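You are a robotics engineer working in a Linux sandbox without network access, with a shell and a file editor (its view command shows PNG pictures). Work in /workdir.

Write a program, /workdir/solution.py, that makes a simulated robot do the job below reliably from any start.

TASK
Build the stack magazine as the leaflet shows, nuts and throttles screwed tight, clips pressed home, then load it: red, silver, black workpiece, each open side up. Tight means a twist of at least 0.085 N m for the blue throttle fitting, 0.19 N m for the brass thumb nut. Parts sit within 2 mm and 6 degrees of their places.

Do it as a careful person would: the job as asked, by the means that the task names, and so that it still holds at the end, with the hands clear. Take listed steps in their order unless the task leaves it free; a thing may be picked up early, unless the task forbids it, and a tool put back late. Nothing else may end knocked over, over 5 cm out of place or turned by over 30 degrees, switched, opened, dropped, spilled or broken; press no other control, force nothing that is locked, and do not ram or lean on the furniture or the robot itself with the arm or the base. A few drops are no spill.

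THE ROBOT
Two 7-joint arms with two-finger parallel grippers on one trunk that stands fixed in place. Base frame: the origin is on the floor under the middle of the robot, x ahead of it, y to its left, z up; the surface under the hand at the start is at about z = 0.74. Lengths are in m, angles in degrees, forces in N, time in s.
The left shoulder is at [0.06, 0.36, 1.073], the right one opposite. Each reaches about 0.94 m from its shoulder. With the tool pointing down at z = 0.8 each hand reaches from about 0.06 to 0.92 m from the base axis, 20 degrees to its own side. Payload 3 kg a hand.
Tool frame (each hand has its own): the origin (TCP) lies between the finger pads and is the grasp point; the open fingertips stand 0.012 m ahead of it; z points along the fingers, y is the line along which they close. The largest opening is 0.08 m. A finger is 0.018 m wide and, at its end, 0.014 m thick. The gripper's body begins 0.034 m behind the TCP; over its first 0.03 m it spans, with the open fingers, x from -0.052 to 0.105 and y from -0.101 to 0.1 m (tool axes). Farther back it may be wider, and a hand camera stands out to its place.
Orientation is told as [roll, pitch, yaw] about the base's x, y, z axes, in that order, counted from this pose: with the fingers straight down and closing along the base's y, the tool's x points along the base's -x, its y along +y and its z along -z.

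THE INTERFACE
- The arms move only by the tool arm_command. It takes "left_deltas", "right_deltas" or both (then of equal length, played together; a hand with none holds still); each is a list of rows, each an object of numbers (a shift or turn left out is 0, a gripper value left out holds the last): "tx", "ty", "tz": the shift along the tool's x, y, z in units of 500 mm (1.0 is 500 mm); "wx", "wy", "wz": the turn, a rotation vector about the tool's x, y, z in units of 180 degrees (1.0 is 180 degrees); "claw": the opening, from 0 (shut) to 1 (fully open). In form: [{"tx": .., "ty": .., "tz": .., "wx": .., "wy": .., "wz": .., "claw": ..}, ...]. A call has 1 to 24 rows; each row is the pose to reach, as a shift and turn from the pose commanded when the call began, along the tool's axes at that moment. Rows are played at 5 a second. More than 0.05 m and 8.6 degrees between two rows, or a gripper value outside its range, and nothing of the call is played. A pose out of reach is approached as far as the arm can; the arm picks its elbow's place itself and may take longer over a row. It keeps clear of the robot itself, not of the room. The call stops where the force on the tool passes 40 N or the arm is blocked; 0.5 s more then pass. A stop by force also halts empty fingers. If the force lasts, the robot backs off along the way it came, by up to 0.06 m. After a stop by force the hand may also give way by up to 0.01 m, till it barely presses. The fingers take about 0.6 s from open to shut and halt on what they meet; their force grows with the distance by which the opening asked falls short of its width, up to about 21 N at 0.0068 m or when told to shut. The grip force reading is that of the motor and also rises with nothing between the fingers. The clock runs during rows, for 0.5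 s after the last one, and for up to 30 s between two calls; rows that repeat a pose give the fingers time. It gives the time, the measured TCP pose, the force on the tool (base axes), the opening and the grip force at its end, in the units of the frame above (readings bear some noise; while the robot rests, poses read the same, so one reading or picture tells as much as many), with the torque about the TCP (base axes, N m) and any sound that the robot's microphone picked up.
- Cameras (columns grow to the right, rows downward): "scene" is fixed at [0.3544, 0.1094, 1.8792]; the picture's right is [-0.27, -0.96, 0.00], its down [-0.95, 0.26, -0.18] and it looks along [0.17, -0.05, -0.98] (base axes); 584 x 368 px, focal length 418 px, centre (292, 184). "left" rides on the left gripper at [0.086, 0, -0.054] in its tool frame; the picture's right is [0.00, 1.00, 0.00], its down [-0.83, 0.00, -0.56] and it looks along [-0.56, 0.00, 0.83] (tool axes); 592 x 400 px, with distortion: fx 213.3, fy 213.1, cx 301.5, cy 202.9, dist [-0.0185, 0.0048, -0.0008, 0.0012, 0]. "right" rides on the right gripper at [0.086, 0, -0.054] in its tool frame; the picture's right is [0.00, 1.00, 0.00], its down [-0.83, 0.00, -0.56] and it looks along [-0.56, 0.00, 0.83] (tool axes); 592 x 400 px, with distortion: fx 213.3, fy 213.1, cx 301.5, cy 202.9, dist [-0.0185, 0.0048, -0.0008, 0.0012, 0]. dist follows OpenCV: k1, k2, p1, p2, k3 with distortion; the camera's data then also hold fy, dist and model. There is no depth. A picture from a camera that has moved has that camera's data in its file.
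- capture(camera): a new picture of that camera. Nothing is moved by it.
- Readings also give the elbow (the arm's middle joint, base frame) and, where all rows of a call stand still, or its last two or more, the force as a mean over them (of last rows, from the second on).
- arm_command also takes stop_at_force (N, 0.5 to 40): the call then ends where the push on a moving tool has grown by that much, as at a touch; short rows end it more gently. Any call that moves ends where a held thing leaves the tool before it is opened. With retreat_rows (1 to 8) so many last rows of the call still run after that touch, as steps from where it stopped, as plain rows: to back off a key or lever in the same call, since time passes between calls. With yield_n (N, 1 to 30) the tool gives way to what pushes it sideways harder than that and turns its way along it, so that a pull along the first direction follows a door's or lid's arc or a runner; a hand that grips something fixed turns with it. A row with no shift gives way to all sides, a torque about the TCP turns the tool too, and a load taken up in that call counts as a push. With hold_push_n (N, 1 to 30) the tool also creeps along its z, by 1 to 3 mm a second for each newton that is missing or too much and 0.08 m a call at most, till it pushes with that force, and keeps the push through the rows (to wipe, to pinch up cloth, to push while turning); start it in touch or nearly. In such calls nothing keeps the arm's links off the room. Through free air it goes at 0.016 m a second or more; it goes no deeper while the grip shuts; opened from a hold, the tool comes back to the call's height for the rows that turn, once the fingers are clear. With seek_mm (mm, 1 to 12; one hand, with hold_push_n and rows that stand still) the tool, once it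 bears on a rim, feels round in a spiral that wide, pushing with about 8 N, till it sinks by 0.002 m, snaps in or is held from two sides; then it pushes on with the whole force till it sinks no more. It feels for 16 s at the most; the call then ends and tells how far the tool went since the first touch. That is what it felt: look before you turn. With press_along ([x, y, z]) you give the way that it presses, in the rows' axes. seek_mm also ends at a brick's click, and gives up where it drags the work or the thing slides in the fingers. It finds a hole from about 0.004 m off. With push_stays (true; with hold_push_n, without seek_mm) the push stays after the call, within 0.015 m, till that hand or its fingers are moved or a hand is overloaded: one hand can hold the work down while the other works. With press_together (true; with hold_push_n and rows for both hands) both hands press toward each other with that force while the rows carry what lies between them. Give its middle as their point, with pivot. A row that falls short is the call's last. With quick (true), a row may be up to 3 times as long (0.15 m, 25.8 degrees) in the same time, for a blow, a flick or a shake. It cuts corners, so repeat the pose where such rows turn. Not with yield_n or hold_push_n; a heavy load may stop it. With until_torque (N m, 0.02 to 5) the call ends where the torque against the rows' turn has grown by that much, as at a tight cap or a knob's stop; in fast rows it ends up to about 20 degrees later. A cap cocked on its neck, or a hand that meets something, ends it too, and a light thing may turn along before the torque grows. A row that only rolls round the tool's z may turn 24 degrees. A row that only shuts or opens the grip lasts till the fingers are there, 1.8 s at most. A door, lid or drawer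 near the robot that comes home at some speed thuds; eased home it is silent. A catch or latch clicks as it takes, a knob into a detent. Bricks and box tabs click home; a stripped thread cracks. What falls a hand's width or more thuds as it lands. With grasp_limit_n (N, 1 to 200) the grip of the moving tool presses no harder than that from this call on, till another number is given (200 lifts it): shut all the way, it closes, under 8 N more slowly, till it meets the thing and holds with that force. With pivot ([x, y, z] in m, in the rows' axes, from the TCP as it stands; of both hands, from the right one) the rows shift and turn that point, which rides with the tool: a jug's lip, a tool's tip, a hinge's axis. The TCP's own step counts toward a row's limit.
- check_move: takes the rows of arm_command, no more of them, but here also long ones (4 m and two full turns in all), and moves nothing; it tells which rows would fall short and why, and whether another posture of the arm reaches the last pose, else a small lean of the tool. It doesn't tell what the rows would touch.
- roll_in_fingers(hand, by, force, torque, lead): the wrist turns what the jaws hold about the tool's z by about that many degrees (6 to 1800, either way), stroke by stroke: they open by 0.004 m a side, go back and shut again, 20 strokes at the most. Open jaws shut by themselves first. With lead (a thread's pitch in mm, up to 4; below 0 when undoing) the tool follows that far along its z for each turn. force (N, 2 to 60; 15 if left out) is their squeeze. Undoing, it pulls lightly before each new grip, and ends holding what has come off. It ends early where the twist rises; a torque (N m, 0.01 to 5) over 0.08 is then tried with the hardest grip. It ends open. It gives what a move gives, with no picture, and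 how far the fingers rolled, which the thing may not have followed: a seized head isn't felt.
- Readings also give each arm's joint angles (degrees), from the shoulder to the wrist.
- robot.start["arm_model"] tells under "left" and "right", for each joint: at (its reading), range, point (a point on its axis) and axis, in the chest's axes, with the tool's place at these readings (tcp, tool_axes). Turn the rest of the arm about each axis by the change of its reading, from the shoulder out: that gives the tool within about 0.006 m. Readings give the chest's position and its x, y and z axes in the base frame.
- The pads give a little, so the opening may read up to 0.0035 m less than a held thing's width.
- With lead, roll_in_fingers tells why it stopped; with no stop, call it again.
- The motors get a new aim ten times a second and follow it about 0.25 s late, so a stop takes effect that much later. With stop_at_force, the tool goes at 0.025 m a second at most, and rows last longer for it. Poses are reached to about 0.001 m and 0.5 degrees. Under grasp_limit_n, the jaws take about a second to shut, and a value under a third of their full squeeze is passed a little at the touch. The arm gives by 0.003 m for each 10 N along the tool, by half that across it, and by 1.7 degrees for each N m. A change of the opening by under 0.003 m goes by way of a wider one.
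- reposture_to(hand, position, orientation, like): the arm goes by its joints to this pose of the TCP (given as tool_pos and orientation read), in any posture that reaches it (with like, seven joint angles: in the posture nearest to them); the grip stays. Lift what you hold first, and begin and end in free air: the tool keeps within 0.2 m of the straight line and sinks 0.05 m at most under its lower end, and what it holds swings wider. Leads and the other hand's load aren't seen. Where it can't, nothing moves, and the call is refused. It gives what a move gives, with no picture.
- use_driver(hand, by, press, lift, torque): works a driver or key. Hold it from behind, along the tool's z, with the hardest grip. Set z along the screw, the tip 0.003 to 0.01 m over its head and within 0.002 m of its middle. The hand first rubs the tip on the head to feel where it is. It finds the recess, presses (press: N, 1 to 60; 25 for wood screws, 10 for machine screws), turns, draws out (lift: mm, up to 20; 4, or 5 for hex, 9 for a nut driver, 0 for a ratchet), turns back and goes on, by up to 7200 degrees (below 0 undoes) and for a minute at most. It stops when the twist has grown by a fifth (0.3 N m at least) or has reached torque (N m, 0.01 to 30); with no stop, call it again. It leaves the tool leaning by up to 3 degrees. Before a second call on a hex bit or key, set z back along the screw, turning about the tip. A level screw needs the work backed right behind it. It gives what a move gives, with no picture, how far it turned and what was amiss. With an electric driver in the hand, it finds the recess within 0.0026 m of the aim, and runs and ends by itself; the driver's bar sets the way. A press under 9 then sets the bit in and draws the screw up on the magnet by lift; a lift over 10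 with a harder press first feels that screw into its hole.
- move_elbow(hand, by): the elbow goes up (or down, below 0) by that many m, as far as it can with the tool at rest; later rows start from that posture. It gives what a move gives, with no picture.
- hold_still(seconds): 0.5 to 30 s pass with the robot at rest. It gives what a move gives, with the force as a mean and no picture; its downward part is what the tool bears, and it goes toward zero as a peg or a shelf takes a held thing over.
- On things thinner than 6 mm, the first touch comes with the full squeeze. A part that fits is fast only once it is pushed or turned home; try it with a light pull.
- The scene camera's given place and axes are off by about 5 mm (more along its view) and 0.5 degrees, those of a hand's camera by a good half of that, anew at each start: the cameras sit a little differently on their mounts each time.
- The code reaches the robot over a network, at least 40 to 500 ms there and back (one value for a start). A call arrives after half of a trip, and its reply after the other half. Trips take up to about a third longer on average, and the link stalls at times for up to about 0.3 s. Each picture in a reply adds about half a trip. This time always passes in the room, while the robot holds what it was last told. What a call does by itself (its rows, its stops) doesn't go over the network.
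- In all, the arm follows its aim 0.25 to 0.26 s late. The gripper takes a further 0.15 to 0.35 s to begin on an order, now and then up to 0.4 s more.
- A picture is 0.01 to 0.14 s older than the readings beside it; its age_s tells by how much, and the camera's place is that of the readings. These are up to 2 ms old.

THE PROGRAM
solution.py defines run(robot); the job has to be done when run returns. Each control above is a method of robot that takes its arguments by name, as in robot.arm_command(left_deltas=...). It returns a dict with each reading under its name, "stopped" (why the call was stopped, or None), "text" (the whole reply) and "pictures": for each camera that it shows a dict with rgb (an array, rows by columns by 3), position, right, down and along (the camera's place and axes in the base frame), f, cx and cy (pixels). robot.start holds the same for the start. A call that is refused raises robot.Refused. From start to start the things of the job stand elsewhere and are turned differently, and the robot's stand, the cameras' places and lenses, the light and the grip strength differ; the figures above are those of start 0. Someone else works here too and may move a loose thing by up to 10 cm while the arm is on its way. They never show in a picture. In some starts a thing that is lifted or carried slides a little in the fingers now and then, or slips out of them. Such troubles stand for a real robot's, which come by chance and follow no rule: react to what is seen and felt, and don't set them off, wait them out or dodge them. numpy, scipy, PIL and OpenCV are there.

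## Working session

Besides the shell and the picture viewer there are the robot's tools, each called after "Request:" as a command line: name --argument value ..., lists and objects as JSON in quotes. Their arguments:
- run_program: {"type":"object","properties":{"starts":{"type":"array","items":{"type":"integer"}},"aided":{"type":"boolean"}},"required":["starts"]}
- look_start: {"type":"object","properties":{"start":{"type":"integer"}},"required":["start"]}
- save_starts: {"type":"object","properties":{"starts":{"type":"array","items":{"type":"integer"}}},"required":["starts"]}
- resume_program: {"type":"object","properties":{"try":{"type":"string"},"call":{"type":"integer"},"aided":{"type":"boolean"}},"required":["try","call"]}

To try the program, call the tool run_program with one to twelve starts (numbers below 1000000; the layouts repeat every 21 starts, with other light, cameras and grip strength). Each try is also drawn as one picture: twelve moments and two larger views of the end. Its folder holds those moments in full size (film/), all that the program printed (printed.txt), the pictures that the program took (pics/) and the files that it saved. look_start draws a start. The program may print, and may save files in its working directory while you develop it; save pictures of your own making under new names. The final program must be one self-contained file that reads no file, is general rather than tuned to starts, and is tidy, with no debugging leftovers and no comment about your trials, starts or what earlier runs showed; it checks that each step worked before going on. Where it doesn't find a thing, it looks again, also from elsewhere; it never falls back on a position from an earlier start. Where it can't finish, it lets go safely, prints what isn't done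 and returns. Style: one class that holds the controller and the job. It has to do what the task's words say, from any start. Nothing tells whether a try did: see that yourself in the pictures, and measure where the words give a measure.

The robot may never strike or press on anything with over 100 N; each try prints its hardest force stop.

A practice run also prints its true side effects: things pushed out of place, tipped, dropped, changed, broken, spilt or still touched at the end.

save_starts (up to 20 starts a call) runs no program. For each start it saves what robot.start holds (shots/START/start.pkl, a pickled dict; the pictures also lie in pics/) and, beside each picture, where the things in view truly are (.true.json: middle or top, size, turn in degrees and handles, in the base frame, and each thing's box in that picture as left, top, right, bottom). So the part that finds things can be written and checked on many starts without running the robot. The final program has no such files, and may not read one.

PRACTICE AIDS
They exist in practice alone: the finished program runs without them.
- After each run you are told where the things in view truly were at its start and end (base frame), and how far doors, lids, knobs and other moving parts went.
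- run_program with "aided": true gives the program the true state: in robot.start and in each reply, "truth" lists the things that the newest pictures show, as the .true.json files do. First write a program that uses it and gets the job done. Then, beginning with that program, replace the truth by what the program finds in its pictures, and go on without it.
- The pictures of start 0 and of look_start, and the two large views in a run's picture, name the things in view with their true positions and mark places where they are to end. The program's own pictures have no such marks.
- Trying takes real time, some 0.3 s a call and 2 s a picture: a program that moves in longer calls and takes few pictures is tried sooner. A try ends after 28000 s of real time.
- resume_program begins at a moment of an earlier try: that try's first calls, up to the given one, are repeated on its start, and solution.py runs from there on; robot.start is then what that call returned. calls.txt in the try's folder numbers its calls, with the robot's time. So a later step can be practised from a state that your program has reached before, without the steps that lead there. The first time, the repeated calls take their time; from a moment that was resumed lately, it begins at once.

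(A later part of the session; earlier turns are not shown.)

```bash
cd /workdir; sed -n 440,870p dev/src/d_job.py
```

```text
    def lies_on_plate(self, part):
        points = apply(inv(self.plate.frame) @ part.frame, skin(part.shape, 0.01))
        return np.any(np.all(np.abs(points[:, :2]) < (0.176, 0.044), 1))

    def next_move(self, step):
        """The best way to get on with the step; what has fallen on the plate comes first."""
        plan = cheapest(self.plan(part, step) if part.name == step.name else self.plan_aside(part, self.plate)
                        for part in self.loose() if self.lies_on_plate(part))
        if plan:
            return plan
        spares = [part for part in self.loose() if part.name == step.name]
        plan = cheapest(self.plan(part, step) for part in spares)
        if not plan or (plan.cost > AWKWARD and upright(plan.part.frame)):
            plan = cheapest([plan, *map(self.plan_drawing, spares), *(self.plan_clearing(part, step) for part in spares)])
        if not plan:
            for part in spares:
                part.snags, part.lost = [], True
            raise RuntimeError(f"no hand can get at the {step.name}" if spares else f"no {step.name} is to be seen")
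        return plan

    # ------------------------------------------------------------ handling

    def aim(self, part, hand, planned):
        """Looks at the part from over a pose planned for it; returns that pose as the look corrects it, None if it is far out."""
        relative = inv(part.frame) @ planned
        self.approach(hand, raised(planned, 0.06))
        view = self.look(hand)
        if not self.recognise(part, view) or not self.check_neighbours(part, view):
            return None
        goal = min((part.frame @ spin @ relative for spin in spins(part.name)), key=lambda goal: angle(inv(planned) @ goal))
        return goal if angle(inv(planned) @ goal) < 12 and distance(planned, goal) < 0.012 else None

    def rub(self, hand, start, trail, push):
        """Takes shut fingertips down to a pose and along a trail from there, pushing down on what they meet if asked."""
        self.move(hand, raised(start, 0.015), gap=0, stop_at_force=6)
        self.move(hand, raised(start, -0.01 if push else 0), 0.002, stop_at_force=2)
        if push:
            self.press(hand, push, trail[1:] - trail[0])
        else:
            self.play({hand: [shift(*way) @ self.tool(hand) for way in trail[1:] - trail[0]]}, stop_at_force=8)

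    def draw(self, part, way, stroke):
        """Draws a part over the table with the fingertips and looks where it has got to."""
        start = self.aim(part, way.hand, shift(*stroke.trail[0]) @ way.pose)
        if start is not None:
            self.rub(way.hand, start, stroke.trail, stroke.push)
            self.settle(part, laid_on(part.shape, stroke.frames[-1], self.heights(part)))
            self.withdraw(way.hand)
            self.recognise(part, self.look(way.hand))

    def pick(self, part, hold):
        """Grips the part and lifts it; False if a close look or the fingers tell that it lies otherwise than planned."""
        hand, grip = hold.hand, hold.grip
        part.snags.append(id(grip))
        goal = self.aim(part, hand, part.frame @ hold.spin @ grip.pose)
        if goal is None:
            return False
        self.move(hand, raised(goal, 0.03), gap=grip.gap, stop_at_force=10)
        if self.move(hand, raised(goal, 0.007), 0.005, stop_at_force=6):
            self.move(hand, goal, 0.003, stop_at_force=6)
        if (self.tool(hand) - goal)[2, 3] < 0.003:
            self.set_gap(hand, 0)
        width = self.gap(hand) + 0.001
        if not (grip.width - 0.004 if upright(part.frame) else grip.width / 3) < width < grip.width + 0.004:
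            if width < 0.002:
                part.lost = True
                part.misses.append(part.frame)
            self.set_gap(hand, grip.gap)
            self.lift(hand, 0.06)
            return False
        part.held = inv(self.tool(hand)) @ goal @ inv(grip.pose)
        part.held[1, 3] = inv(grip.pose)[1, 3]
        part.hand, part.width, part.carrier, self.load = hand, width, None, part
        part.misses, part.snags = [], []
        self.lift(hand, 0.025, 0.01)
        return True

    def measure_held(self, view):
        """Finds how the held part sits in the fingers, where it may have slid, mostly downward, or swung if it is long."""
        part, long = self.load, size(self.load.name, np.eye(4))[0] > 120
        guesses = [slide @ part.held for slide in SLIDES]
        if long:
            guesses += [turn("y", swing) @ part.held for swing in (-8, 8)]
            guesses += [part.held @ shift(x * MM) for x in (-24, -12, 12, 24)]
        slack = (2, 0.3, 1.5, 1, 3 if KINDS[part.name].period else 1, 1)
        trials = [rate(part, view.tool @ guess, [view], slack, self.others(part), view.tool) for guess in guesses]
        for trial in trials:
            aside = 0 if long else min(distance(trial.frame, view.tool @ part.held), 0.004)
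            trial.merit -= 0.08 * (trial is not trials[0]) + 60 * aside
        part.frame = max(trials, key=lambda trial: trial.merit).frame
        part.held = inv(view.tool) @ part.frame

    def best_spin(self, frame):
        """The turn of the held part at this frame that suits the arm best."""
        part = self.load
        maps, points = padded(self.heights(part)), hand_points(round(part.width + 0.008, 3))
        tools = [(spin, frame @ spin @ inv(part.held)) for spin in spins(part.name)]
        return min(tools, key=lambda item: (pose_cost(part.hand, item[1], points, maps), stretch(part.hand, item[1])
                                            + abs(wrist_turn(part.hand, item[1])) / 1000))[0]

    def release(self):
        part, self.load = self.load, None
        part.frame = self.tool(part.hand) @ part.held
        self.set_gap(part.hand, part.width + 0.008)
        self.withdraw(part.hand)

    def withdraw(self, hand):
        self.lift(hand, 0.03, 0.008)
        self.lift(hand, 0.03, gap=0.08)

    def put_down(self, spot):
        """Lowers the held part till it touches the table; a pin held from the side stops just short, as a push would tip it."""
        part, hand = self.load, self.load.hand
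        spot = spot @ self.best_spin(spot)
        self.bad_spots.append(spot)
        self.travel(hand, raised(spot @ inv(part.held), 0.025))
        self.measure_held(self.look(hand))
        goal = spot @ inv(part.held)
        room = apply(goal, hand_points(round(part.width, 3)))[:, 2].min() - TABLE - 0.001
        tippy = part.name == "pin" and upright(spot) and norm(lean_of(goal)) > 0.5
        if self.move(hand, raised(goal, 0.006), 0.005, stop_at_force=5):
            self.move(hand, raised(goal, 0.0015 if tippy else -min(room, 0.005)), 0.002, stop_at_force=3)
        if (self.tool(hand) - goal)[2, 3] > 0.018:
            raise RuntimeError(f"the {part.name} could not be set down")
        self.bad_spots = []
        self.release()
        part.frame = shift(*(part.frame - spot)[:2, 3], TABLE - bounds(part.shape, spot)[0][2]) @ spot

    def let_go(self):
        """Sets a part that is still in the hand down on a free spot."""
        part = self.load
        if part:
            self.lift(part.hand, KINDS[part.name].entry + 0.01, 0.01)
            grip = Record(pose=inv(part.held), gap=round(part.width + 0.008, 3), cost=0)
            rest = rests(part.name)[rest_of(part.name, self.tool(part.hand) @ part.held)]
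            plan = self.plan_relay(part, [Record(hand=part.hand, grip=grip, cost=0)], rest)
            if not plan:
                raise RuntimeError(f"there is no room to set the {part.name} down")
            self.put_down(plan.spot)

    def draw_plate_near(self):
        """Pulls the bare plate toward the robot by a stud, as long as a hand would be cramped at one of its places."""
        for _ in range(2):
            maps = padded(with_parts(self.furniture, [self.plate]))
            if self.done or all(any(place.cost < CRAMPED for place in self.places(step, maps)) for step in LEAFLET):
                return
            stud = self.plate.frame @ shift(*STUD)
            ways = [grip(np.eye(4), (0, 19, yaw, 12, 0), pitch) for yaw, pitch in product(range(0, 360, 45), PITCHES)]
            for hold in holds("plate", stud, product(HANDS, ways), padded(self.heights()))[:1]:
                hand, goal = hold.hand, stud @ hold.grip.pose
                self.approach(hand, raised(goal, 0.06))
                self.move(hand, goal, 0.005, gap=hold.grip.gap, stop_at_force=6)
                self.set_gap(hand, 0)
                self.move(hand, shift(-0.022) @ self.tool(hand), 0.003, stop_at_force=25)
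                self.plate.frame = shift(*(self.tool(hand) - goal)[:2, 3]) @ self.plate.frame
                self.set_gap(hand, hold.grip.gap)
                self.withdraw(hand)
                self.plate.lost = True
                self.find_lost()

    def fetch(self, step):
        """Gets a part for this step into a hand, in a grip that will do at its place."""
        for _ in range(12):
            self.find_lost()
            plan = self.next_move(step)
            if plan.stroke:
                self.draw(plan.part, plan.hold, plan.stroke)
            elif self.pick(plan.part, plan.hold):
                if plan.spot is None:
                    return plan.part
                self.put_down(plan.spot)
        raise RuntimeError(f"the {step.name} could not be picked up")

    # ------------------------------------------------------------ the job

    def real_seat(self, step, view, slack, nudges=(np.eye(4),)):
        """Where the view shows the part of a step that is done."""
        rest = Record(shape=assembly([done for done in self.done if done is not step and not done.fall]), frame=self.plate.frame)
        seat, others = self.plate.frame @ step.seat, [rest, self.load] if self.load else [rest]
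        trials = [rate(new_part(step.name, seat), seat @ nudge, [view], slack, others) for nudge in nudges]
        best = max(trials, key=lambda trial: trial.merit + 0.03 * (trial is trials[0]))
        return best.frame if best.support > 0.35 else seat

    def exact_target(self, step, view):
        """The step's target, moved along with the part that it lies on; by half if it is to fall through onto the plate."""
        if not step.base:
            return self.target(step)
        base = next(done for done in self.done if done.name == step.base)
        seat = self.plate.frame @ base.seat
        offset = untwist(inv(seat) @ self.real_seat(base, view, (1, 1, 0, 0, 0, 0.5)))
        return seat @ twist(offset / 2 if step.fall else offset) @ inv(seat) @ self.target(step)

    def line_up(self, step):
        """Brings the held part just over its place and returns the tool's pose at which it would be there."""
        part, hand, entry = self.load, self.load.hand, KINDS[step.name].entry
        for _ in range(4):
            spin = self.best_spin(self.target(step))
            above = raised(self.target(step) @ spin @ inv(part.held), entry + 0.02)
            if distance(above, self.tool(hand)) < 0.01 and angle(inv(above) @ self.tool(hand)) < 10:
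                self.move(hand, above, 0.008)
            else:
                self.travel(hand, above)
            view = self.look(hand)
            self.measure_held(view)
            if self.track_plate(view):
                goal = self.exact_target(step, view) @ spin @ inv(part.held)
                if distance(goal, above) < 0.006 and angle(inv(goal) @ above) < 4:
                    self.move(hand, raised(goal, entry + 0.009), 0.004, stop_at_force=8)
                    self.move(hand, raised(goal, entry + 0.003), 0.002, stop_at_force=8)
                    return goal
        raise RuntimeError(f"the {step.name} could not be lined up")

    def insert(self, step):
        """Lowers the held part into its place by feel and lets it go there."""
        hand, kind = self.load.hand, KINDS[step.name]

        def short():
            return (self.tool(hand) - goal)[2, 3]

        def snapped():
            return kind.clips and self.clips_home > clips_before

        for attempt in range(3):
            goal, clips_before = raised(self.line_up(step), kind.thread), self.clips_home
            self.move(hand, raised(goal, 0 if step.fall else -0.005), 0.003, stop_at_force=5)
            levers = step.name == "throttle" and not attempt
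            for feeling in [{}] + [{"seek_mm": 3}] * (0 if levers else 2):
                if short() > 0.002 and not snapped():
                    self.press(hand, 6 if step.fall or kind.thread else 10, **feeling)
            if kind.clips and not snapped() and short() < kind.entry - 0.002:
                self.lift(hand, -short() - 0.008, 0.003, stop_at_force=18)
            leeway = 0.002 if kind.clips or kind.thread else 0.003 + 0.0025 * attempt
            if snapped() or (short() < leeway and distance(self.tool(hand), goal) < 0.004):
                if step.fall or step.name == "pusher":
                    self.centre(step)
                elif step.name == "rail":
                    outward = self.plate.frame[:3, 1] * np.sign(step.seat[1, 3])
                    self.move(hand, shift(*0.002 * outward) @ self.tool(hand), 0.0005, stop_at_force=2.5)
                return self.release()
            clips_before = self.clips_home
            came_out = self.lift(hand, kind.entry + 0.005 - short(), 0.001 if kind.thread else 0.004,
                                 stop_at_force=10 if kind.thread else 15)
            if kind.thread and (not came_out or self.clips_home < clips_before):
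                self.press(hand, 6)
                return self.release()
        raise RuntimeError(f"the {step.name} would not go in")

    def centre(self, step):
        """Shifts a held part that has play in its place to the middle of it."""
        part, hand = self.load, self.load.hand
        if not step.fall:
            self.lift(hand, 0.004, 0.003)
        view = self.look(hand)
        self.measure_held(view)
        self.track_plate(view)
        error = self.exact_target(step, view) @ inv(part.frame)
        squared = turn("z", heading(error) if KINDS[part.name].period else 0) @ shift(*-part.frame[:2, 3])
        goal = shift(*apply(error, part.frame[:3, 3])[:2]) @ squared @ self.tool(hand)
        for _ in range(4):
            if distance(self.tool(hand), goal) > 0.0005:
                self.move(hand, goal, 0.003, stop_at_force=3)
        if not step.fall:
            self.lift(hand, -0.008, 0.002, stop_at_force=4)

    def clips_open(self):
        return self.clips_home < sum(KINDS[step.name].clips for step in self.done)

    def secure_clips(self):
        """If a clip has popped, draws each clipped part over its seat and presses it, until one has snapped home again."""
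        clipped = [step for step in self.done if KINDS[step.name].clips]
        for step in clipped[:1] + clipped:
            if not self.clips_open():
                return
            top = UP * (top_view(SHAPES[step.name], np.eye(4), np.zeros((1, 1, 2)))[1].item() + 0.004)
            point = apply(self.plate.frame @ step.seat, top)
            way = fingertip_way((point, padded(self.heights())))
            if way:
                self.approach(way.hand, raised(shift(*point) @ way.pose, 0.05))
                view = self.look(way.hand)
                self.track_plate(view)
                real = self.real_seat(step, view, (4, 1, 2, 1, 1, 1), [shift(x * MM) for x in (0, -4, 4, -8, 8)])
                home = apply(self.plate.frame @ step.seat, top)
                trail = np.linspace(apply(real, top), 2 * home - apply(real, top), 7)
                self.rub(way.hand, shift(*trail[0]) @ way.pose, trail, 4)
                self.press(way.hand, 12)
                self.withdraw(way.hand)

    def straddle(self, part, hand, height, yaw):
        """Brings the open fingers down round a nut or a throttle; returns how much higher they stay if they must lean."""
        point = np.r_[part.frame[:2, 3], height]
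        outward = np.cross(point - shoulder(hand), UP)
        leans = [np.radians(degrees) * outward / norm(outward) for degrees in range(15)]
        lean = next((lean for lean in leans if stretch(hand, tool_at(point, lean, 0)) < 0.708), leans[-1])
        goal = raised(tool_at(point, lean, yaw), 0.02 * norm(lean))
        self.approach(hand, raised(goal, 0.03))
        self.move(hand, raised(goal, 0.012), 0.005, gap=(KINDS[part.name].grips[0][3] + 14) * MM, stop_at_force=6)
        self.move(hand, goal, 0.003, stop_at_force=6)
        return goal[2, 3] - height

    def snug(self, nut, hand, seat):
        """Turns a nut on which the fingertips slip with a deeper grip, beside the bridge's collar; True if it takes its torque."""
        away, middle = (nut.frame - self.plate.frame @ LEAFLET[-1].seat)[:2, 3], middle_yaw(hand, nut.frame[:3, 3])
        self.straddle(nut, hand, seat + 0.022, middle + wrap(np.degrees(np.arctan2(away[1], away[0])) - middle, 180) + 24)
        start = self.tool(hand)
        for share in (1, 1, 0.92, 0.92):
            self.set_gap(hand, 0)
            held = not self.move(hand, self.tool(hand) @ turn("z", 48), until_torque=share * KINDS["nut"].torque)
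            self.set_gap(hand, 0.034)
            if held:
                return True
            self.move(hand, start)
        return False

    def screw(self, part, step):
        """Turns a nut or a throttle on its thread until the twist has twice reached its torque; returns the hand."""
        kind, hand, seat = KINDS[part.name], nearer_hand(part.frame[:3, 3]), self.target(step)[2, 3]
        self.secure_clips()
        stops, spare = 0, self.straddle(part, hand, seat + kind.turn_at + kind.thread / 2, middle_yaw(hand, part.frame[:3, 3]))
        for _ in range(int(kind.thread / (2 * LEAD * MM)) + 4):
            height = seat + kind.turn_at + max(part.frame[2, 3] - seat, 0) / 2 + spare
            for _ in range(2):
                if abs(height - self.tool(hand)[2, 3]) > 0.0006:
                    self.lift(hand, height - self.tool(hand)[2, 3], 0.002, stop_at_force=6)
            start, clips_before = self.tool(hand), self.clips_home
            reply = self.call("roll_in_fingers", hand=hand, by=720, force=60, torque=kind.torque, lead=LEAD)
            drift, told = shift(*(self.tool(hand) - start)[:2, 3]), reply["stopped"] or ""
            rolled = float(reply.get("fingers rolled", 0))
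            self.plate.frame = drift @ self.plate.frame
            part.frame = raised(drift @ part.frame, -rolled / 360 * LEAD * MM)
            slip = re.search(r"at about ([\d.]+) N m", told)
            stops += "torque asked for" in told or bool(slip and float(slip[1]) >= 0.9 * kind.torque)
            amiss = told and not slip and "torque asked for" not in told
            if stops == 2 or amiss or self.clips_home < clips_before:
                break
        self.set_gap(hand, (kind.grips[0][3] + 14) * MM)
        self.withdraw(hand)
        if part.name == "nut" and not amiss and (stops < 2 or rolled > 10):
            stops += 2 * self.snug(part, hand, seat)
            self.withdraw(hand)
        if stops < 2:
            raise RuntimeError(f"the {part.name} did not come tight")
        return hand

    def inspect(self, part, step, hand, highest=0.0):
        """Checks with the camera that the part sits at its place, or at most this much over it."""
        if step.fall:
            return self.inspect_load(part, step, hand)
        view = self.look(hand)
        self.track_plate(view)
        seat = self.plate.frame @ step.seat
        trials = [rate(part, raised(seat, rise), [view], (1.5, 1.5, 2, 1.5, 1.5, 2), self.others(part))
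                  for rise in (highest, 0, 0.004, 0.008)]
        best = max(trials, key=lambda trial: trial.merit + 0.1 * (trial is trials[0]))
        part.lost = best.colour < 0.3 or best.support < 0.4
        if part.lost:
            raise RuntimeError(f"the {part.name} did not stay in its place")
        part.frame = best.frame
        if max(distance(best.frame, seat), best.frame[2, 3] - seat[2, 3] - highest) > 0.0025:
            raise RuntimeError(f"the {part.name} does not sit home")

    def inspect_load(self, part, step, hand):
        """Looks down the tube, where the workpiece must show; if its rims twice lie over its seat, it is noted as caught."""
        for height in (0.14, 0.16):
            view = self.look_down(hand, (self.plate.frame @ step.seat)[:3, 3] + height * UP)
            self.track_plate(view)
            part.frame = self.plate.frame @ step.seat
            part.lost = (agreement(part, [view]) or 0) < 0.3
            if part.lost:
                raise RuntimeError(f"the {part.name} is not in the tube")
            home, *caught = (max(fit(Record(name=part.name, shape=part.shape[1:], frame=part.frame @ shift(x, y, rise)), [view],
                                     (1.5, 1.5, 1.5, 2, 2, 0), (3, 2.5, 2.5)) for x, y in product((-0.001, 0.001), repeat=2))
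                             for rise in (0, 0.023, step.fall))
            if max(caught) < home + 0.18:
                return
        self.faults.append(f"the {part.name} is caught in the tube")

    def in_place(self, step):
        """A part that already sits in the step's place, or on its thread there, after an earlier attempt."""
        point, thread = self.target(step)[:3, 3], KINDS[step.name].thread
        for part in self.parts:
            if part.name == step.name and distance(part.frame, self.target(step)) < 0.03:
                hand = nearer_hand(point)
                self.look_from(hand, point + UP * (0.09 + thread), middle_yaw(hand, point))
                with suppress(RuntimeError):
                    self.inspect(part, step, hand, thread)
                    return part
        return None

    def mount(self, step):
        part, thread = self.in_place(step), KINDS[step.name].thread
        if not part:
            part = self.fetch(step)
            self.insert(step)
            self.inspect(part, step, part.hand, thread)
        if thread:
            self.inspect(part, step, self.screw(part, step))
        self.parts = [other for other in self.parts if other is not part]
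        self.done.append(step)
        self.plate.shape = assembly([done for done in self.done if not done.fall])

    def persist(self, task, *arguments):
        """Does a task, and after a mishap puts down what is held and tries again."""
        for attempts_left in reversed(range(ATTEMPTS)):
            try:
                self.let_go()
                return task(*arguments)
            except self.mishaps:
                if not attempts_left:
                    raise

    def run(self):
        try:
            self.persist(self.survey)
            self.persist(self.draw_plate_near)
            for step in LEAFLET[len(self.done):]:
                self.persist(self.mount, step)
                self.persist(self.secure_clips)
        except self.mishaps as trouble:
            self.faults.append(f"{trouble}; left undone: {', '.join(step.name for step in LEAFLET[len(self.done):])}")
        if self.clips_open():
            self.faults.append("a clip would not snap home")
        for hand in HANDS:
            with suppress(*self.mishaps):
                self.persist(self.park, hand)
        print(f"Not done: {'; '.join(self.faults)}." if self.faults else "The magazine is built and loaded.")


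def run(robot):
    Assembler(robot).run()
```

```bash
cd /workdir; ls runs | tail -5; ls runs/044_start179 | head; ls runs/044_start179/pics | sed -n '1,400p' | grep png | tr '\n' ' ' | tail -c 2500; echo; cat runs/044_start179/printed.txt; cat dev/src/z_dev.py; ls dev
```

```text
044_start186
044_start187
044_start188
044_start189
044_start190
calls.txt
film
film.png
pics
printed.txt
solution.py
000_left.png 000_right.png 000_scene.png 002_left.png 003_right.png 005_left.png 006_right.png 009_left.png 010_right.png 012_left.png 013_right.png 015_left.png 016_right.png 019_left.png 020_right.png 024_left.png 027_left.png 029_left.png 035_right.png 037_right.png 040_right.png 044_left.png 055_left.png 057_left.png 059_left.png 062_left.png 070_left.png 080_left.png 082_left.png 092_left.png 101_left.png 104_left.png 113_left.png 121_left.png 123_left.png 132_left.png 138_left.png 145_left.png 148_left.png 157_left.png 159_left.png 161_left.png 165_left.png 168_left.png 176_left.png 183_left.png 191_left.png 200_left.png 208_left.png 215_left.png 219_left.png 226_left.png 234_left.png 241_left.png 251_right.png 259_right.png 269_left.png 276_left.png 283_left.png 285_left.png 293_left.png 300_left.png 313_left.png 314_left.png 316_left.png 335_left.png 338_left.png 346_left.png 353_left.png 367_left.png 368_left.png 370_left.png 390_left.png 397_right.png 404_right.png 412_right.png 416_left.png 424_left.png 431_left.png 433_left.png 441_left.png 448_left.png 452_right.png 459_right.png 467_right.png 469_right.png 476_right.png 486_right.png 491_left.png 498_left.png 505_left.png 521_left.png 523_left.png 530_left.png 538_left.png 556_left.png 560_right.png 567_right.png 574_right.png 576_right.png 583_right.png 587_right.png 594_right.png 596_right.png 606_left.png 608_left.png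 610_left.png 613_right.png 616_left.png 618_left.png 620_left.png 622_left.png 624_left.png 628_left.png 630_left.png 632_left.png 635_right.png 637_right.png 639_right.png 641_right.png 644_left.png 645_right.png 647_left.png 648_right.png 650_left.png 651_right.png 653_left.png 654_right.png 656_left.png 657_right.png 659_left.png 660_right.png 663_right.png 665_right.png 667_right.png 669_right.png 671_right.png 674_right.png 677_left.png 678_right.png 680_left.png 681_right.png 683_left.png 684_right.png 686_left.png 687_right.png 689_left.png 690_right.png 692_left.png 693_right.png 699_left.png 701_left.png 703_left.png 705_left.png 707_left.png 709_left.png 711_left.png 713_left.png 715_left.png 717_left.png 719_left.png 724_right.png 728_left.png 730_left.png 732_left.png 
Not done: no hand can get at the silver workpiece; left undone: silver workpiece, black workpiece.


# ======== development harness (not part of the final program)
import pickle, zlib, base64, time as _time, traceback, sys as _sys
np.set_printoptions(suppress=True, linewidth=200, precision=1)
DEV = Record(n=0, views=[], truth={}, last={}, log=open('log.txt', 'w'), job=open('job.txt', 'w'), t=0, cap=2400, A=None, rates=[])
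def say(*a):
    print(f'[{DEV.n}]', *a, file=DEV.log, flush=True)
def job(*a):
    say('##', *a); print(f'[{DEV.n}]', *a, file=DEV.job, flush=True)
def mm(T): return untwist(T) * [1e3, 1e3, 1e3, 57.296, 57.296, 57.296]
class Proxy:
    def __init__(s, r): s._r = r; s.start = r.start; s.Refused = r.Refused
    def __getattr__(s, name):
        def f(**k):
            DEV.n += 1
            if DEV.t > DEV.cap: raise SystemError('time cap')
            try: r = getattr(s._r, name)(**k)
            except s.Refused as e:
                job('!REFUSED', name, str(e)[:200]); raise
            DEV.t = r.get('time', DEV.t)
            for t in r.get('truth', []) or []: DEV.truth.setdefault(t['name'], []).append((DEV.n, t['centre'], t.get('yaw'), t.get('tilt')))
            if name not in ('capture',):
                h = k.get('hand') or ('left' if 'left_deltas' in k else 'right')
                opts = {a: b for a, b in k.items() if 'deltas' not in a and a not in ('press_along', 'hand')}
                rows = k.get(h + '_deltas', [])
                if rows and 'claw' in rows[0]: opts['gap'] = round(rows[0]['claw'] * 80, 1)
                known = ('time', 'chest', 'stops so far') + tuple(x + y for x in HANDS for y in ('_', ' joints allow'))
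                extra = [l for l in r['text'].split('\n') if l.strip() and not l.startswith(known)]
                if h + '_tool_pos' in r:
                    say(f"{r['time']:.0f}s", name[:4], h[0], len(rows), opts or '', 'at', np.array(r[h + '_tool_pos']) * 1e3, np.array(r[h + '_orientation']), 'F', r[h + '_ft_force'], 'M', r[h+'_moment'], 'gap', round(r[h + '_finger_gap'] * 1e3, 1), r[h + '_finger_force'], *extra, '| q', [round(x) for x in r[h + '_joint angles']] if len(rows) > 5 or extra else '')
                else: say(name, r['text'])
                st = r.get('stopped') or ''
                if name == 'roll_in_fingers': job('  roll', r.get('fingers rolled'), r.get('strokes'), np.array(r[h + '_tool_pos']) * 1e3, st[:70], r.get('heard', ''))
                elif 'seek_mm' in k: job('  seek', [v for a, v in r.items() if 'went' in a], st.split(': ', 1)[-1][:60], r.get('heard', ''))
                elif name == 'reposture_to': job('  !reposture', h)
                elif st and 'as much as was asked' not in st: job('  !stop', st[:120], r.get('heard', ''))
                elif any('out of reach' in l for l in extra): job('  !reach', [l[-110:] for l in extra if 'out of reach' in l])
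                elif r.get('heard'): job('  heard', r['heard'])
            return r
        return f
def wrap_method(name, before=None, after=None):
    old = getattr(Assembler, name)
    def new(self, *a, **k):
        if before: before(self, *a)
        try: r = old(self, *a, **k)
        except RuntimeError as e:
            if not getattr(e, 'told', 0): e.told = 1; job('!!', name, e)
            raise
        if after: after(self, r, *a)
        return r
    setattr(Assembler, name, new)
def _looked(self, v, hand):
    v.n = DEV.n
    DEV.views.append(dict(n=DEV.n, hand=hand, tool=v.tool, gap=v.gap, intr=(v.fx, v.fy, v.cx, v.cy, v.dist), parts=[(p.name, p.frame.copy()) for p in self.parts], done=len(self.done), png=cv2.imencode('.png', np.uint8(np.clip(v.image + .5, 0, 255)))[1]))
def where(F): return f'{F[:3, 3] * 1e3} {heading(F):.0f}' + (f' tilt {np.degrees(np.arccos(min(F[2, 2], 1))):.0f}' if F[2, 2] < .9995 else '')
_rate = rate
def rate(part, guess, views, slack, others, pivot=None):
    t = _rate(part, guess, views, slack, others, pivot); t.guess = guess; t.by = _sys._getframe(1).f_code.co_name
    DEV.rates.append(t); return t
def rated(tag, name, by=None):
    T = [t for t in DEV.rates if t.name == name and (by is None or t.by in by)]
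    if T:
        t = max(T, key=lambda t: t.merit); d = mm(inv(T[0].guess) @ t.frame)
        job(f'  {tag} {name} s{t.support:.2f} c{t.colour:.2f}', (f'#{[q is t for q in T].index(True)}' if t is not T[0] else ''), 'd', d)
def clear(*a): DEV.rates = []
def _planned(self, p, step):
    if p.stroke: return job(f'  !plan draw {p.part.name} {where(p.part.frame)} {p.hold.hand[0]} lean {np.degrees(norm(lean_of(p.hold.pose))):.0f} push {p.stroke.push} cost {p.cost:.0f} -> {where(p.stroke.frames[-1])}')
    g = p.hold.grip
    job(f'  plan {p.part.name} {where(p.part.frame)} {p.hold.hand[0]} lean {np.degrees(norm(lean_of(p.part.frame @ p.hold.spin @ g.pose))):.0f} x {g.pose[0, 3] * 1e3:.0f} cost {p.cost:.0f}', '' if p.spot is None else '-> ' + where(p.spot))
def _surveyed(self, r):
    job('survey', 'lost:', [p.name for p in self.parts if p.lost], 'plate', where(self.plate.frame))
def _enlisted(self, p, name, views):
    t = max([t for t in DEV.rates if t.frame is p.frame] or DEV.rates[:1], key=lambda t: t.merit)
    (job if t.merit + t.score < SURE else say)(f'  enlist {name} {where(p.frame)} m{t.score:.2f} s{t.support:.2f} c{t.colour:.2f}')
def _mount(self, step):
    job(f'== {len(self.done)} {step.name} t={DEV.t:.0f}'); checkpoint(self)
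def _located(self, r, part):
    T = sorted([t for t in DEV.rates if t.name == part.name and hasattr(t, 'score')], key=lambda t: -t.merit - t.score)[:3]
    job('  !located' if not part.lost else '  !NOT located', part.name, where(part.frame), [f'{where(t.frame)} m{t.score:.2f} s{t.support:.2f} c{t.colour:.2f}' for t in T])
def _neigh(self, r, part, view):
    if not r: job('  !neighbours gone', [p.name for p in self.parts if p.lost])
def _picked(self, r, part, hold):
    job('  picked' if r else '  !not picked', f'gap {self.gap(hold.hand) * 1e3:.1f}')
def _lined(self, goal, step): DEV.goal = goal
def _release(self):
    if getattr(DEV, 'goal', None) is not None: job('  release off', (self.tool(self.load.hand) - DEV.goal)[:3, 3] * 1e3)
    DEV.goal = None
wrap_method('look', None, _looked)
wrap_method('survey', None, _surveyed)
wrap_method('enlist', clear, _enlisted)
wrap_method('next_move', None, _planned)
wrap_method('locate', clear, _located)
wrap_method('recognise', clear, lambda s, r, p, v: rated('see' if r else '!unseen', p.name))
wrap_method('check_neighbours', None, _neigh)
wrap_method('measure_held', clear, lambda s, r, v: rated('held', s.load.name))
wrap_method('track_plate', clear, lambda s, r, v: rated('plate' if r else '!plate', 'plate'))
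wrap_method('real_seat', clear, lambda s, r, st, *a: rated('base', st.name))
wrap_method('pick', None, _picked)
wrap_method('line_up', None, _lined)
wrap_method('release', _release)
_inspect = Assembler.inspect
def inspect(self, part, *a):
    try: return _inspect(self, part, *a)
    finally: rated('inspect', part.name, ('inspect', '<listcomp>'))
Assembler.inspect = inspect
_fit = fit
def fit(part, *a):
    s = _fit(part, *a)
    if _sys._getframe(1).f_code.co_name == '<genexpr>' and len(part.shape) == 2: DEV.rims.append(round(s, 2))
    return s
def _rims0(*a): DEV.rims = []
wrap_method('inspect_load', _rims0, lambda s, r, p, *a: job('  rims', [max(DEV.rims[i:i + 4]) for i in (0, 4, 8)], [v[-1][1:] for k, v in DEV.truth.items() if k == p.name]))
wrap_method('snug', None, lambda s, r, *a: job('  !snug', r))
wrap_method('draw', None, lambda s, r, p, *a: job('  drawn', where(p.frame)))
for _n in ('mount',): wrap_method(_n, _mount)
for _n in ('call', 'travel', 'insert', 'screw', 'fetch', 'let_go', 'secure_clips'): wrap_method(_n)
def checkpoint(self):
    state = {k: v for k, v in self.__dict__.items() if k not in ('robot', 'readings', 'mishaps')}
    open(f'ck_{DEV.n}.pkz', 'wb').write(zlib.compress(pickle.dumps(state)))
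def devrun(robot, body):
    A = DEV.A = Assembler(Proxy(robot))
    if STATE:
        A.__dict__.update(pickle.loads(zlib.decompress(base64.b85decode(STATE)))); DEV.n = CALL0
        for p in A.parts: p.__dict__.setdefault('confirmed', False)
        Assembler.survey = lambda self: None
    t0 = _time.time()
    try: body(A)
    except Exception: job('!!!CRASH', traceback.format_exc()); print(traceback.format_exc()[-120:])
    finally:
        pickle.dump(dict(views=DEV.views, truth=DEV.truth, mounts=A.mounts, tones=A.tones), open('dev.pkl', 'wb'))
        job('end', len(A.done), 'sim', A.readings['time'], 'real', round(_time.time() - t0))
base0.py
c1.py
c10.out
c10.py
c11.py
c12.py
c12a.out
c12b.out
c12c.out
c13.py
c2.py
c3.py
c4.py
c5.py
c6.py
c7.py
c8.py
c9.py
cal1.pkl
cal10.pkl
cal11.pkl
cal12.pkl
cal2.pkl
cal3.pkl
cal4.pkl
cal5.pkl
cal6.pkl
cal7.pkl
cal8.pkl
cal9.pkl
col.pkl
cyl.pkl
d1.pkl
d2.pkl
d2.py
dims.py
e0.py
e1.py
e2.py
e3.py
e4.py
e5.py
e6.py
e7.py
e8.py
e9.py
ed.py
h1.py
h10.py
h11.py
h12.py
h13.py
h14.py
h15.py
h16.py
h17.py
h18.py
h18_0.out
h18_0.pkl
h18_1.out
h18_1.pkl
h19.py
h2.py
h3.py
h4.py
h5.py
h6.py
h7.py
h8.py
h9.py
held.pkl
hist.py
j.sh
k1.py
lg.sh
main.py
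map1.pkl
map10.pkl
map11.pkl
map12.pkl
map2.pkl
map3.pkl
map4.pkl
map5.pkl
map6.pkl
map7.pkl
map8.pkl
map9.pkl
mk.py
mont.py
o1
o1.txt
o2
o2.txt
off.py
old
p1.py
p2.py
p3.py
p4.py
p5.py
p6.py
p7.py
p8.py
pm.py
q1.py
q2.py
r1.py
r2.py
sens.pkl
src
sv.py
t1.py
t2.py
t3.py
t4.py
t5.py
t6.py
t7.py
t8.py
tk.py
truth.pkl
vis0.py
w1.py
w2.pkl
w2.py
w3.py
x1.py
x2.py
x3.py
x4.py
x5.py
```

```bash
cd /workdir; sed -n '590,640p' runs/044_start179/calls.txt | cut -c1-200
```

```text
590 1652.9 s capture
591 1653.2 s capture
592 1655.5 s arm_command
593 1655.6 s capture
594 1655.8 s capture
595 1657.9 s arm_command
596 1657.9 s capture
597 1658.2 s capture
598 1660.2 s arm_command
599 1660.3 s capture
600 1660.5 s capture
601 1663.0 s arm_command
602 1663.0 s capture
603 1663.2 s capture
604 1665.2 s arm_command
605 1665.3 s capture
606 1665.5 s capture
607 1679.0 s arm_command
608 1681.7 s arm_command
609 1681.8 s capture
610 1684.2 s arm_command
611 1684.2 s capture
612 1686.4 s arm_command
613 1686.5 s capture
614 1692.2 s arm_command
615 1692.2 s capture
616 1694.6 s arm_command
617 1694.7 s capture
618 1697.1 s arm_command
619 1697.1 s capture
620 1702.0 s arm_command
621 1704.3 s arm_command
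622 1704.3 s capture
623 1704.6 s capture
624 1707.0 s arm_command
625 1707.0 s capture
626 1707.3 s capture
627 1709.6 s arm_command
628 1709.6 s capture
629 1709.9 s capture
630 1711.8 s arm_command
631 1711.9 s capture
632 1712.1 s capture
633 1714.6 s arm_command
634 1714.7 s capture
635 1714.9 s capture
636 1717.0 s arm_command
637 1717.1 s capture
638 1717.3 s capture
639 1731.5 s arm_command
640 1732.7 s arm_command
```

```bash
cd /workdir; cat dev/off.py; cat dev/mk.py; cat dev/e0.py; cat dev/ed.py; cat runs/044_start179/pics/616_left.json; head -c 600 runs/044_start179/calls.txt; tail -3 runs/044_start179/calls.txt; nproc
```

```text
"""offline helpers for runs made with the dev harness"""
import sys,pickle,zlib,time,os
os.chdir('/workdir/dev')
for f in('a_geom','b_see','c_plan','d_job'): exec(open(f'src/{f}.py').read())
np.set_printoptions(suppress=True,linewidth=200,precision=2)
def mm(T): return untwist(T)*[1e3,1e3,1e3,57.296,57.296,57.296]
def loadrun(run,label=True,only=None):
    D=pickle.load(open(f'../runs/{run}/dev.pkl','rb')); V=[]
    for d in D['views']:
        if only is not None and d['n'] not in only: continue
        im=np.float32(cv2.imdecode(d['png'],1)); fx,fy,cx,cy,dist=d['intr']
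        v=Record(n=d['n'],hand=d['hand'],tool=d['tool'],mount=D['mounts'][d['hand']],gap=d['gap'],image=im,level=float(np.median(im)),fx=fx,fy=fy,cx=cx,cy=cy,dist=dist,parts=d['parts'])
        if label: label_colours(v,D['tones'][v.hand])
        V.append(v)
    return D,V
def state(path): return pickle.loads(zlib.decompress(open('../runs/'+path,'rb').read()))
def draw(v,parts=(),s=2,crop=None,gain=None):
    g=gain or 235/np.percentile(v.image,99.5)
    im=cv2.resize(np.uint8(np.clip(v.image*g,0,255)),None,fx=s,fy=s,interpolation=cv2.INTER_CUBIC)
    for name,F in parts:
        sh=SHAPES[name] if isinstance(name,str) else name
        seen=inv(camera(v))@F; eye=inv(seen)[:3,3]
        if norm(eye)>.6: continue
        P,_,_=outline(sh,eye,max(.001,.012*norm(eye))); P=P[~hidden(sh,eye,P)]; L=apply(seen,P); L=L[L[:,2]>.02]
        for x,y in (project(v,L)+.5)*s-.5:
            if 0<=x<im.shape[1]-1 and 0<=y<im.shape[0]-1: im[int(round(y)),int(round(x))]=(255,0,255)
    if crop: im=im[crop[1]*s:crop[3]*s,crop[0]*s:crop[2]*s]
    cv2.putText(im,str(getattr(v,'n','')),(3,14),0,.5,(255,255,0),1)
    return im
def mont(name,ims,cols):
    h=max(i.shape[0] for i in ims); w=max(i.shape[1] for i in ims); rows=-(-len(ims)//cols)
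    M=np.zeros((rows*h,cols*w,3),np.uint8)
    for k,i in enumerate(ims): M[k//cols*h:k//cols*h+i.shape[0],k%cols*w:k%cols*w+i.shape[1]]=i
    cv2.imwrite(f'/workdir/v/{name}.png',M[...,::-1])
"""mk.py [experiment.py [checkpoint.pkz]] -> ../solution.py ; no args: the clean program"""
import sys,base64,re
s=''.join(open(f'/workdir/dev/src/{f}.py').read() for f in('a_geom','b_see','c_plan','d_job'))
open('/workdir/dev/main.py','w').write(s)
if len(sys.argv)>1:
    s+=open('/workdir/dev/src/z_dev.py').read()
    s+='STATE=%r\nCALL0=%d\n'%((base64.b85encode(open(sys.argv[2],'rb').read()).decode(),int(re.findall(r'ck_(\d+)',sys.argv[2])[0])) if len(sys.argv)>2 else (None,0))
    s+=open(sys.argv[1]).read()+'\ndef run(robot): devrun(robot, body)\n'
open('/workdir/solution.py','w').write(s)
compile(s,'solution.py','exec')
def body(A): A.run()
def sub(p,old,new,cnt=1):
    s=open(p).read(); assert s.count(old)>=1,(p,old[:60]); open(p,'w').write(s.replace(old,new,cnt))
def between(p,a,b,new):
    s=open(p).read(); i=s.index(a); j=s.index(b,i); open(p,'w').write(s[:i]+new+s[j:])
A,B,C,D,Z=(f'/workdir/dev/src/{f}.py' for f in('a_geom','b_see','c_plan','d_job','z_dev'))
{"position": [0.3074, 0.091, 0.9639], "right": [0.0034, 1.0, 0.0007], "down": [0.8265, -0.0032, 0.5629], "along": [0.5629, -0.0013, -0.8265], "f": 213.3, "cx": 301.5, "cy": 202.9, "fy": 213.1, "dist": [-0.0185, 0.0048, -0.0008, 0.0012, 0], "model": "radial", "age_s": 0.027}1 2.2 s arm_command
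2 2.2 s capture
3 2.3 s capture
4 4.5 s arm_command
5 4.5 s capture
6 4.6 s capture
7 6.8 s arm_command
8 6.8 s capture
9 6.9 s capture
10 9.0 s arm_command
11 9.0 s capture
12 9.1 s capture
13 11.5 s arm_command
14 11.5 s capture
15 11.6 s capture
16 13.6 s arm_command
17 13.6 s capture
18 13.7 s capture
19 21.9 s arm_command
20 25.9 s arm_command
21 25.9 s capture
22 29.7 s arm_command
23 29.8 s capture
24 33.5 s arm_command
25 33.6 s capture
26 38.0 s arm_command
27 43.4 s arm_command
28 44.2 s arm_command
29 44.2 s capture
30 48.0 s arm_command
31 48.1 s capture
32 51.9675 1817.6 s arm_command
676 1817.6 s capture
677 1827.4 s arm_command
2
```

```bash
cd /workdir/dev; cat pm.py; python pm.py 044_start179:606:620
```

```text
"""pm.py RUN:from:to[:x0,y0,x1,y1[:scale]] ... -> v/m.png (the program's own pictures, by index among its pngs)"""
import sys,glob,cv2,numpy as np,os
ims=[]
for a in sys.argv[1:]:
    f=a.split(':'); P=sorted(glob.glob(f'/workdir/runs/{f[0]}/pics/*.png'))
    for p in P[int(f[1]):int(f[2]) if f[2] else None]:
        im=cv2.imread(p); im=np.uint8(np.clip(im*(235/np.percentile(im,99.5)),0,255))
        if len(f)>3 and f[3]: x0,y0,x1,y1=map(int,f[3].split(',')); im=im[y0:y1,x0:x1]
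        s=float(f[4]) if len(f)>4 else .6
        im=cv2.resize(im,None,fx=s,fy=s,interpolation=cv2.INTER_AREA if s<1 else cv2.INTER_CUBIC)
        cv2.putText(im,f[0][9:]+' '+os.path.basename(p)[:5],(3,14),0,.5,(0,255,255),1); ims.append(im)
h=max(i.shape[0] for i in ims); w=max(i.shape[1] for i in ims); cols=max(1,1440//w); rows=-(-len(ims)//cols)
M=np.zeros((rows*h,cols*w,3),np.uint8)
for k,i in enumerate(ims): M[k//cols*h:k//cols*h+i.shape[0],k%cols*w:k%cols*w+i.shape[1]]=i
cv2.imwrite('/workdir/v/m.png',M)Traceback (most recent call last):
  File "/workdir/dev/pm.py", line 12, in <module>
    h=max(i.shape[0] for i in ims); w=max(i.shape[1] for i in ims); cols=max(1,1440//w); rows=-(-len(ims)//cols)
ValueError: max() iterable argument is empty
```

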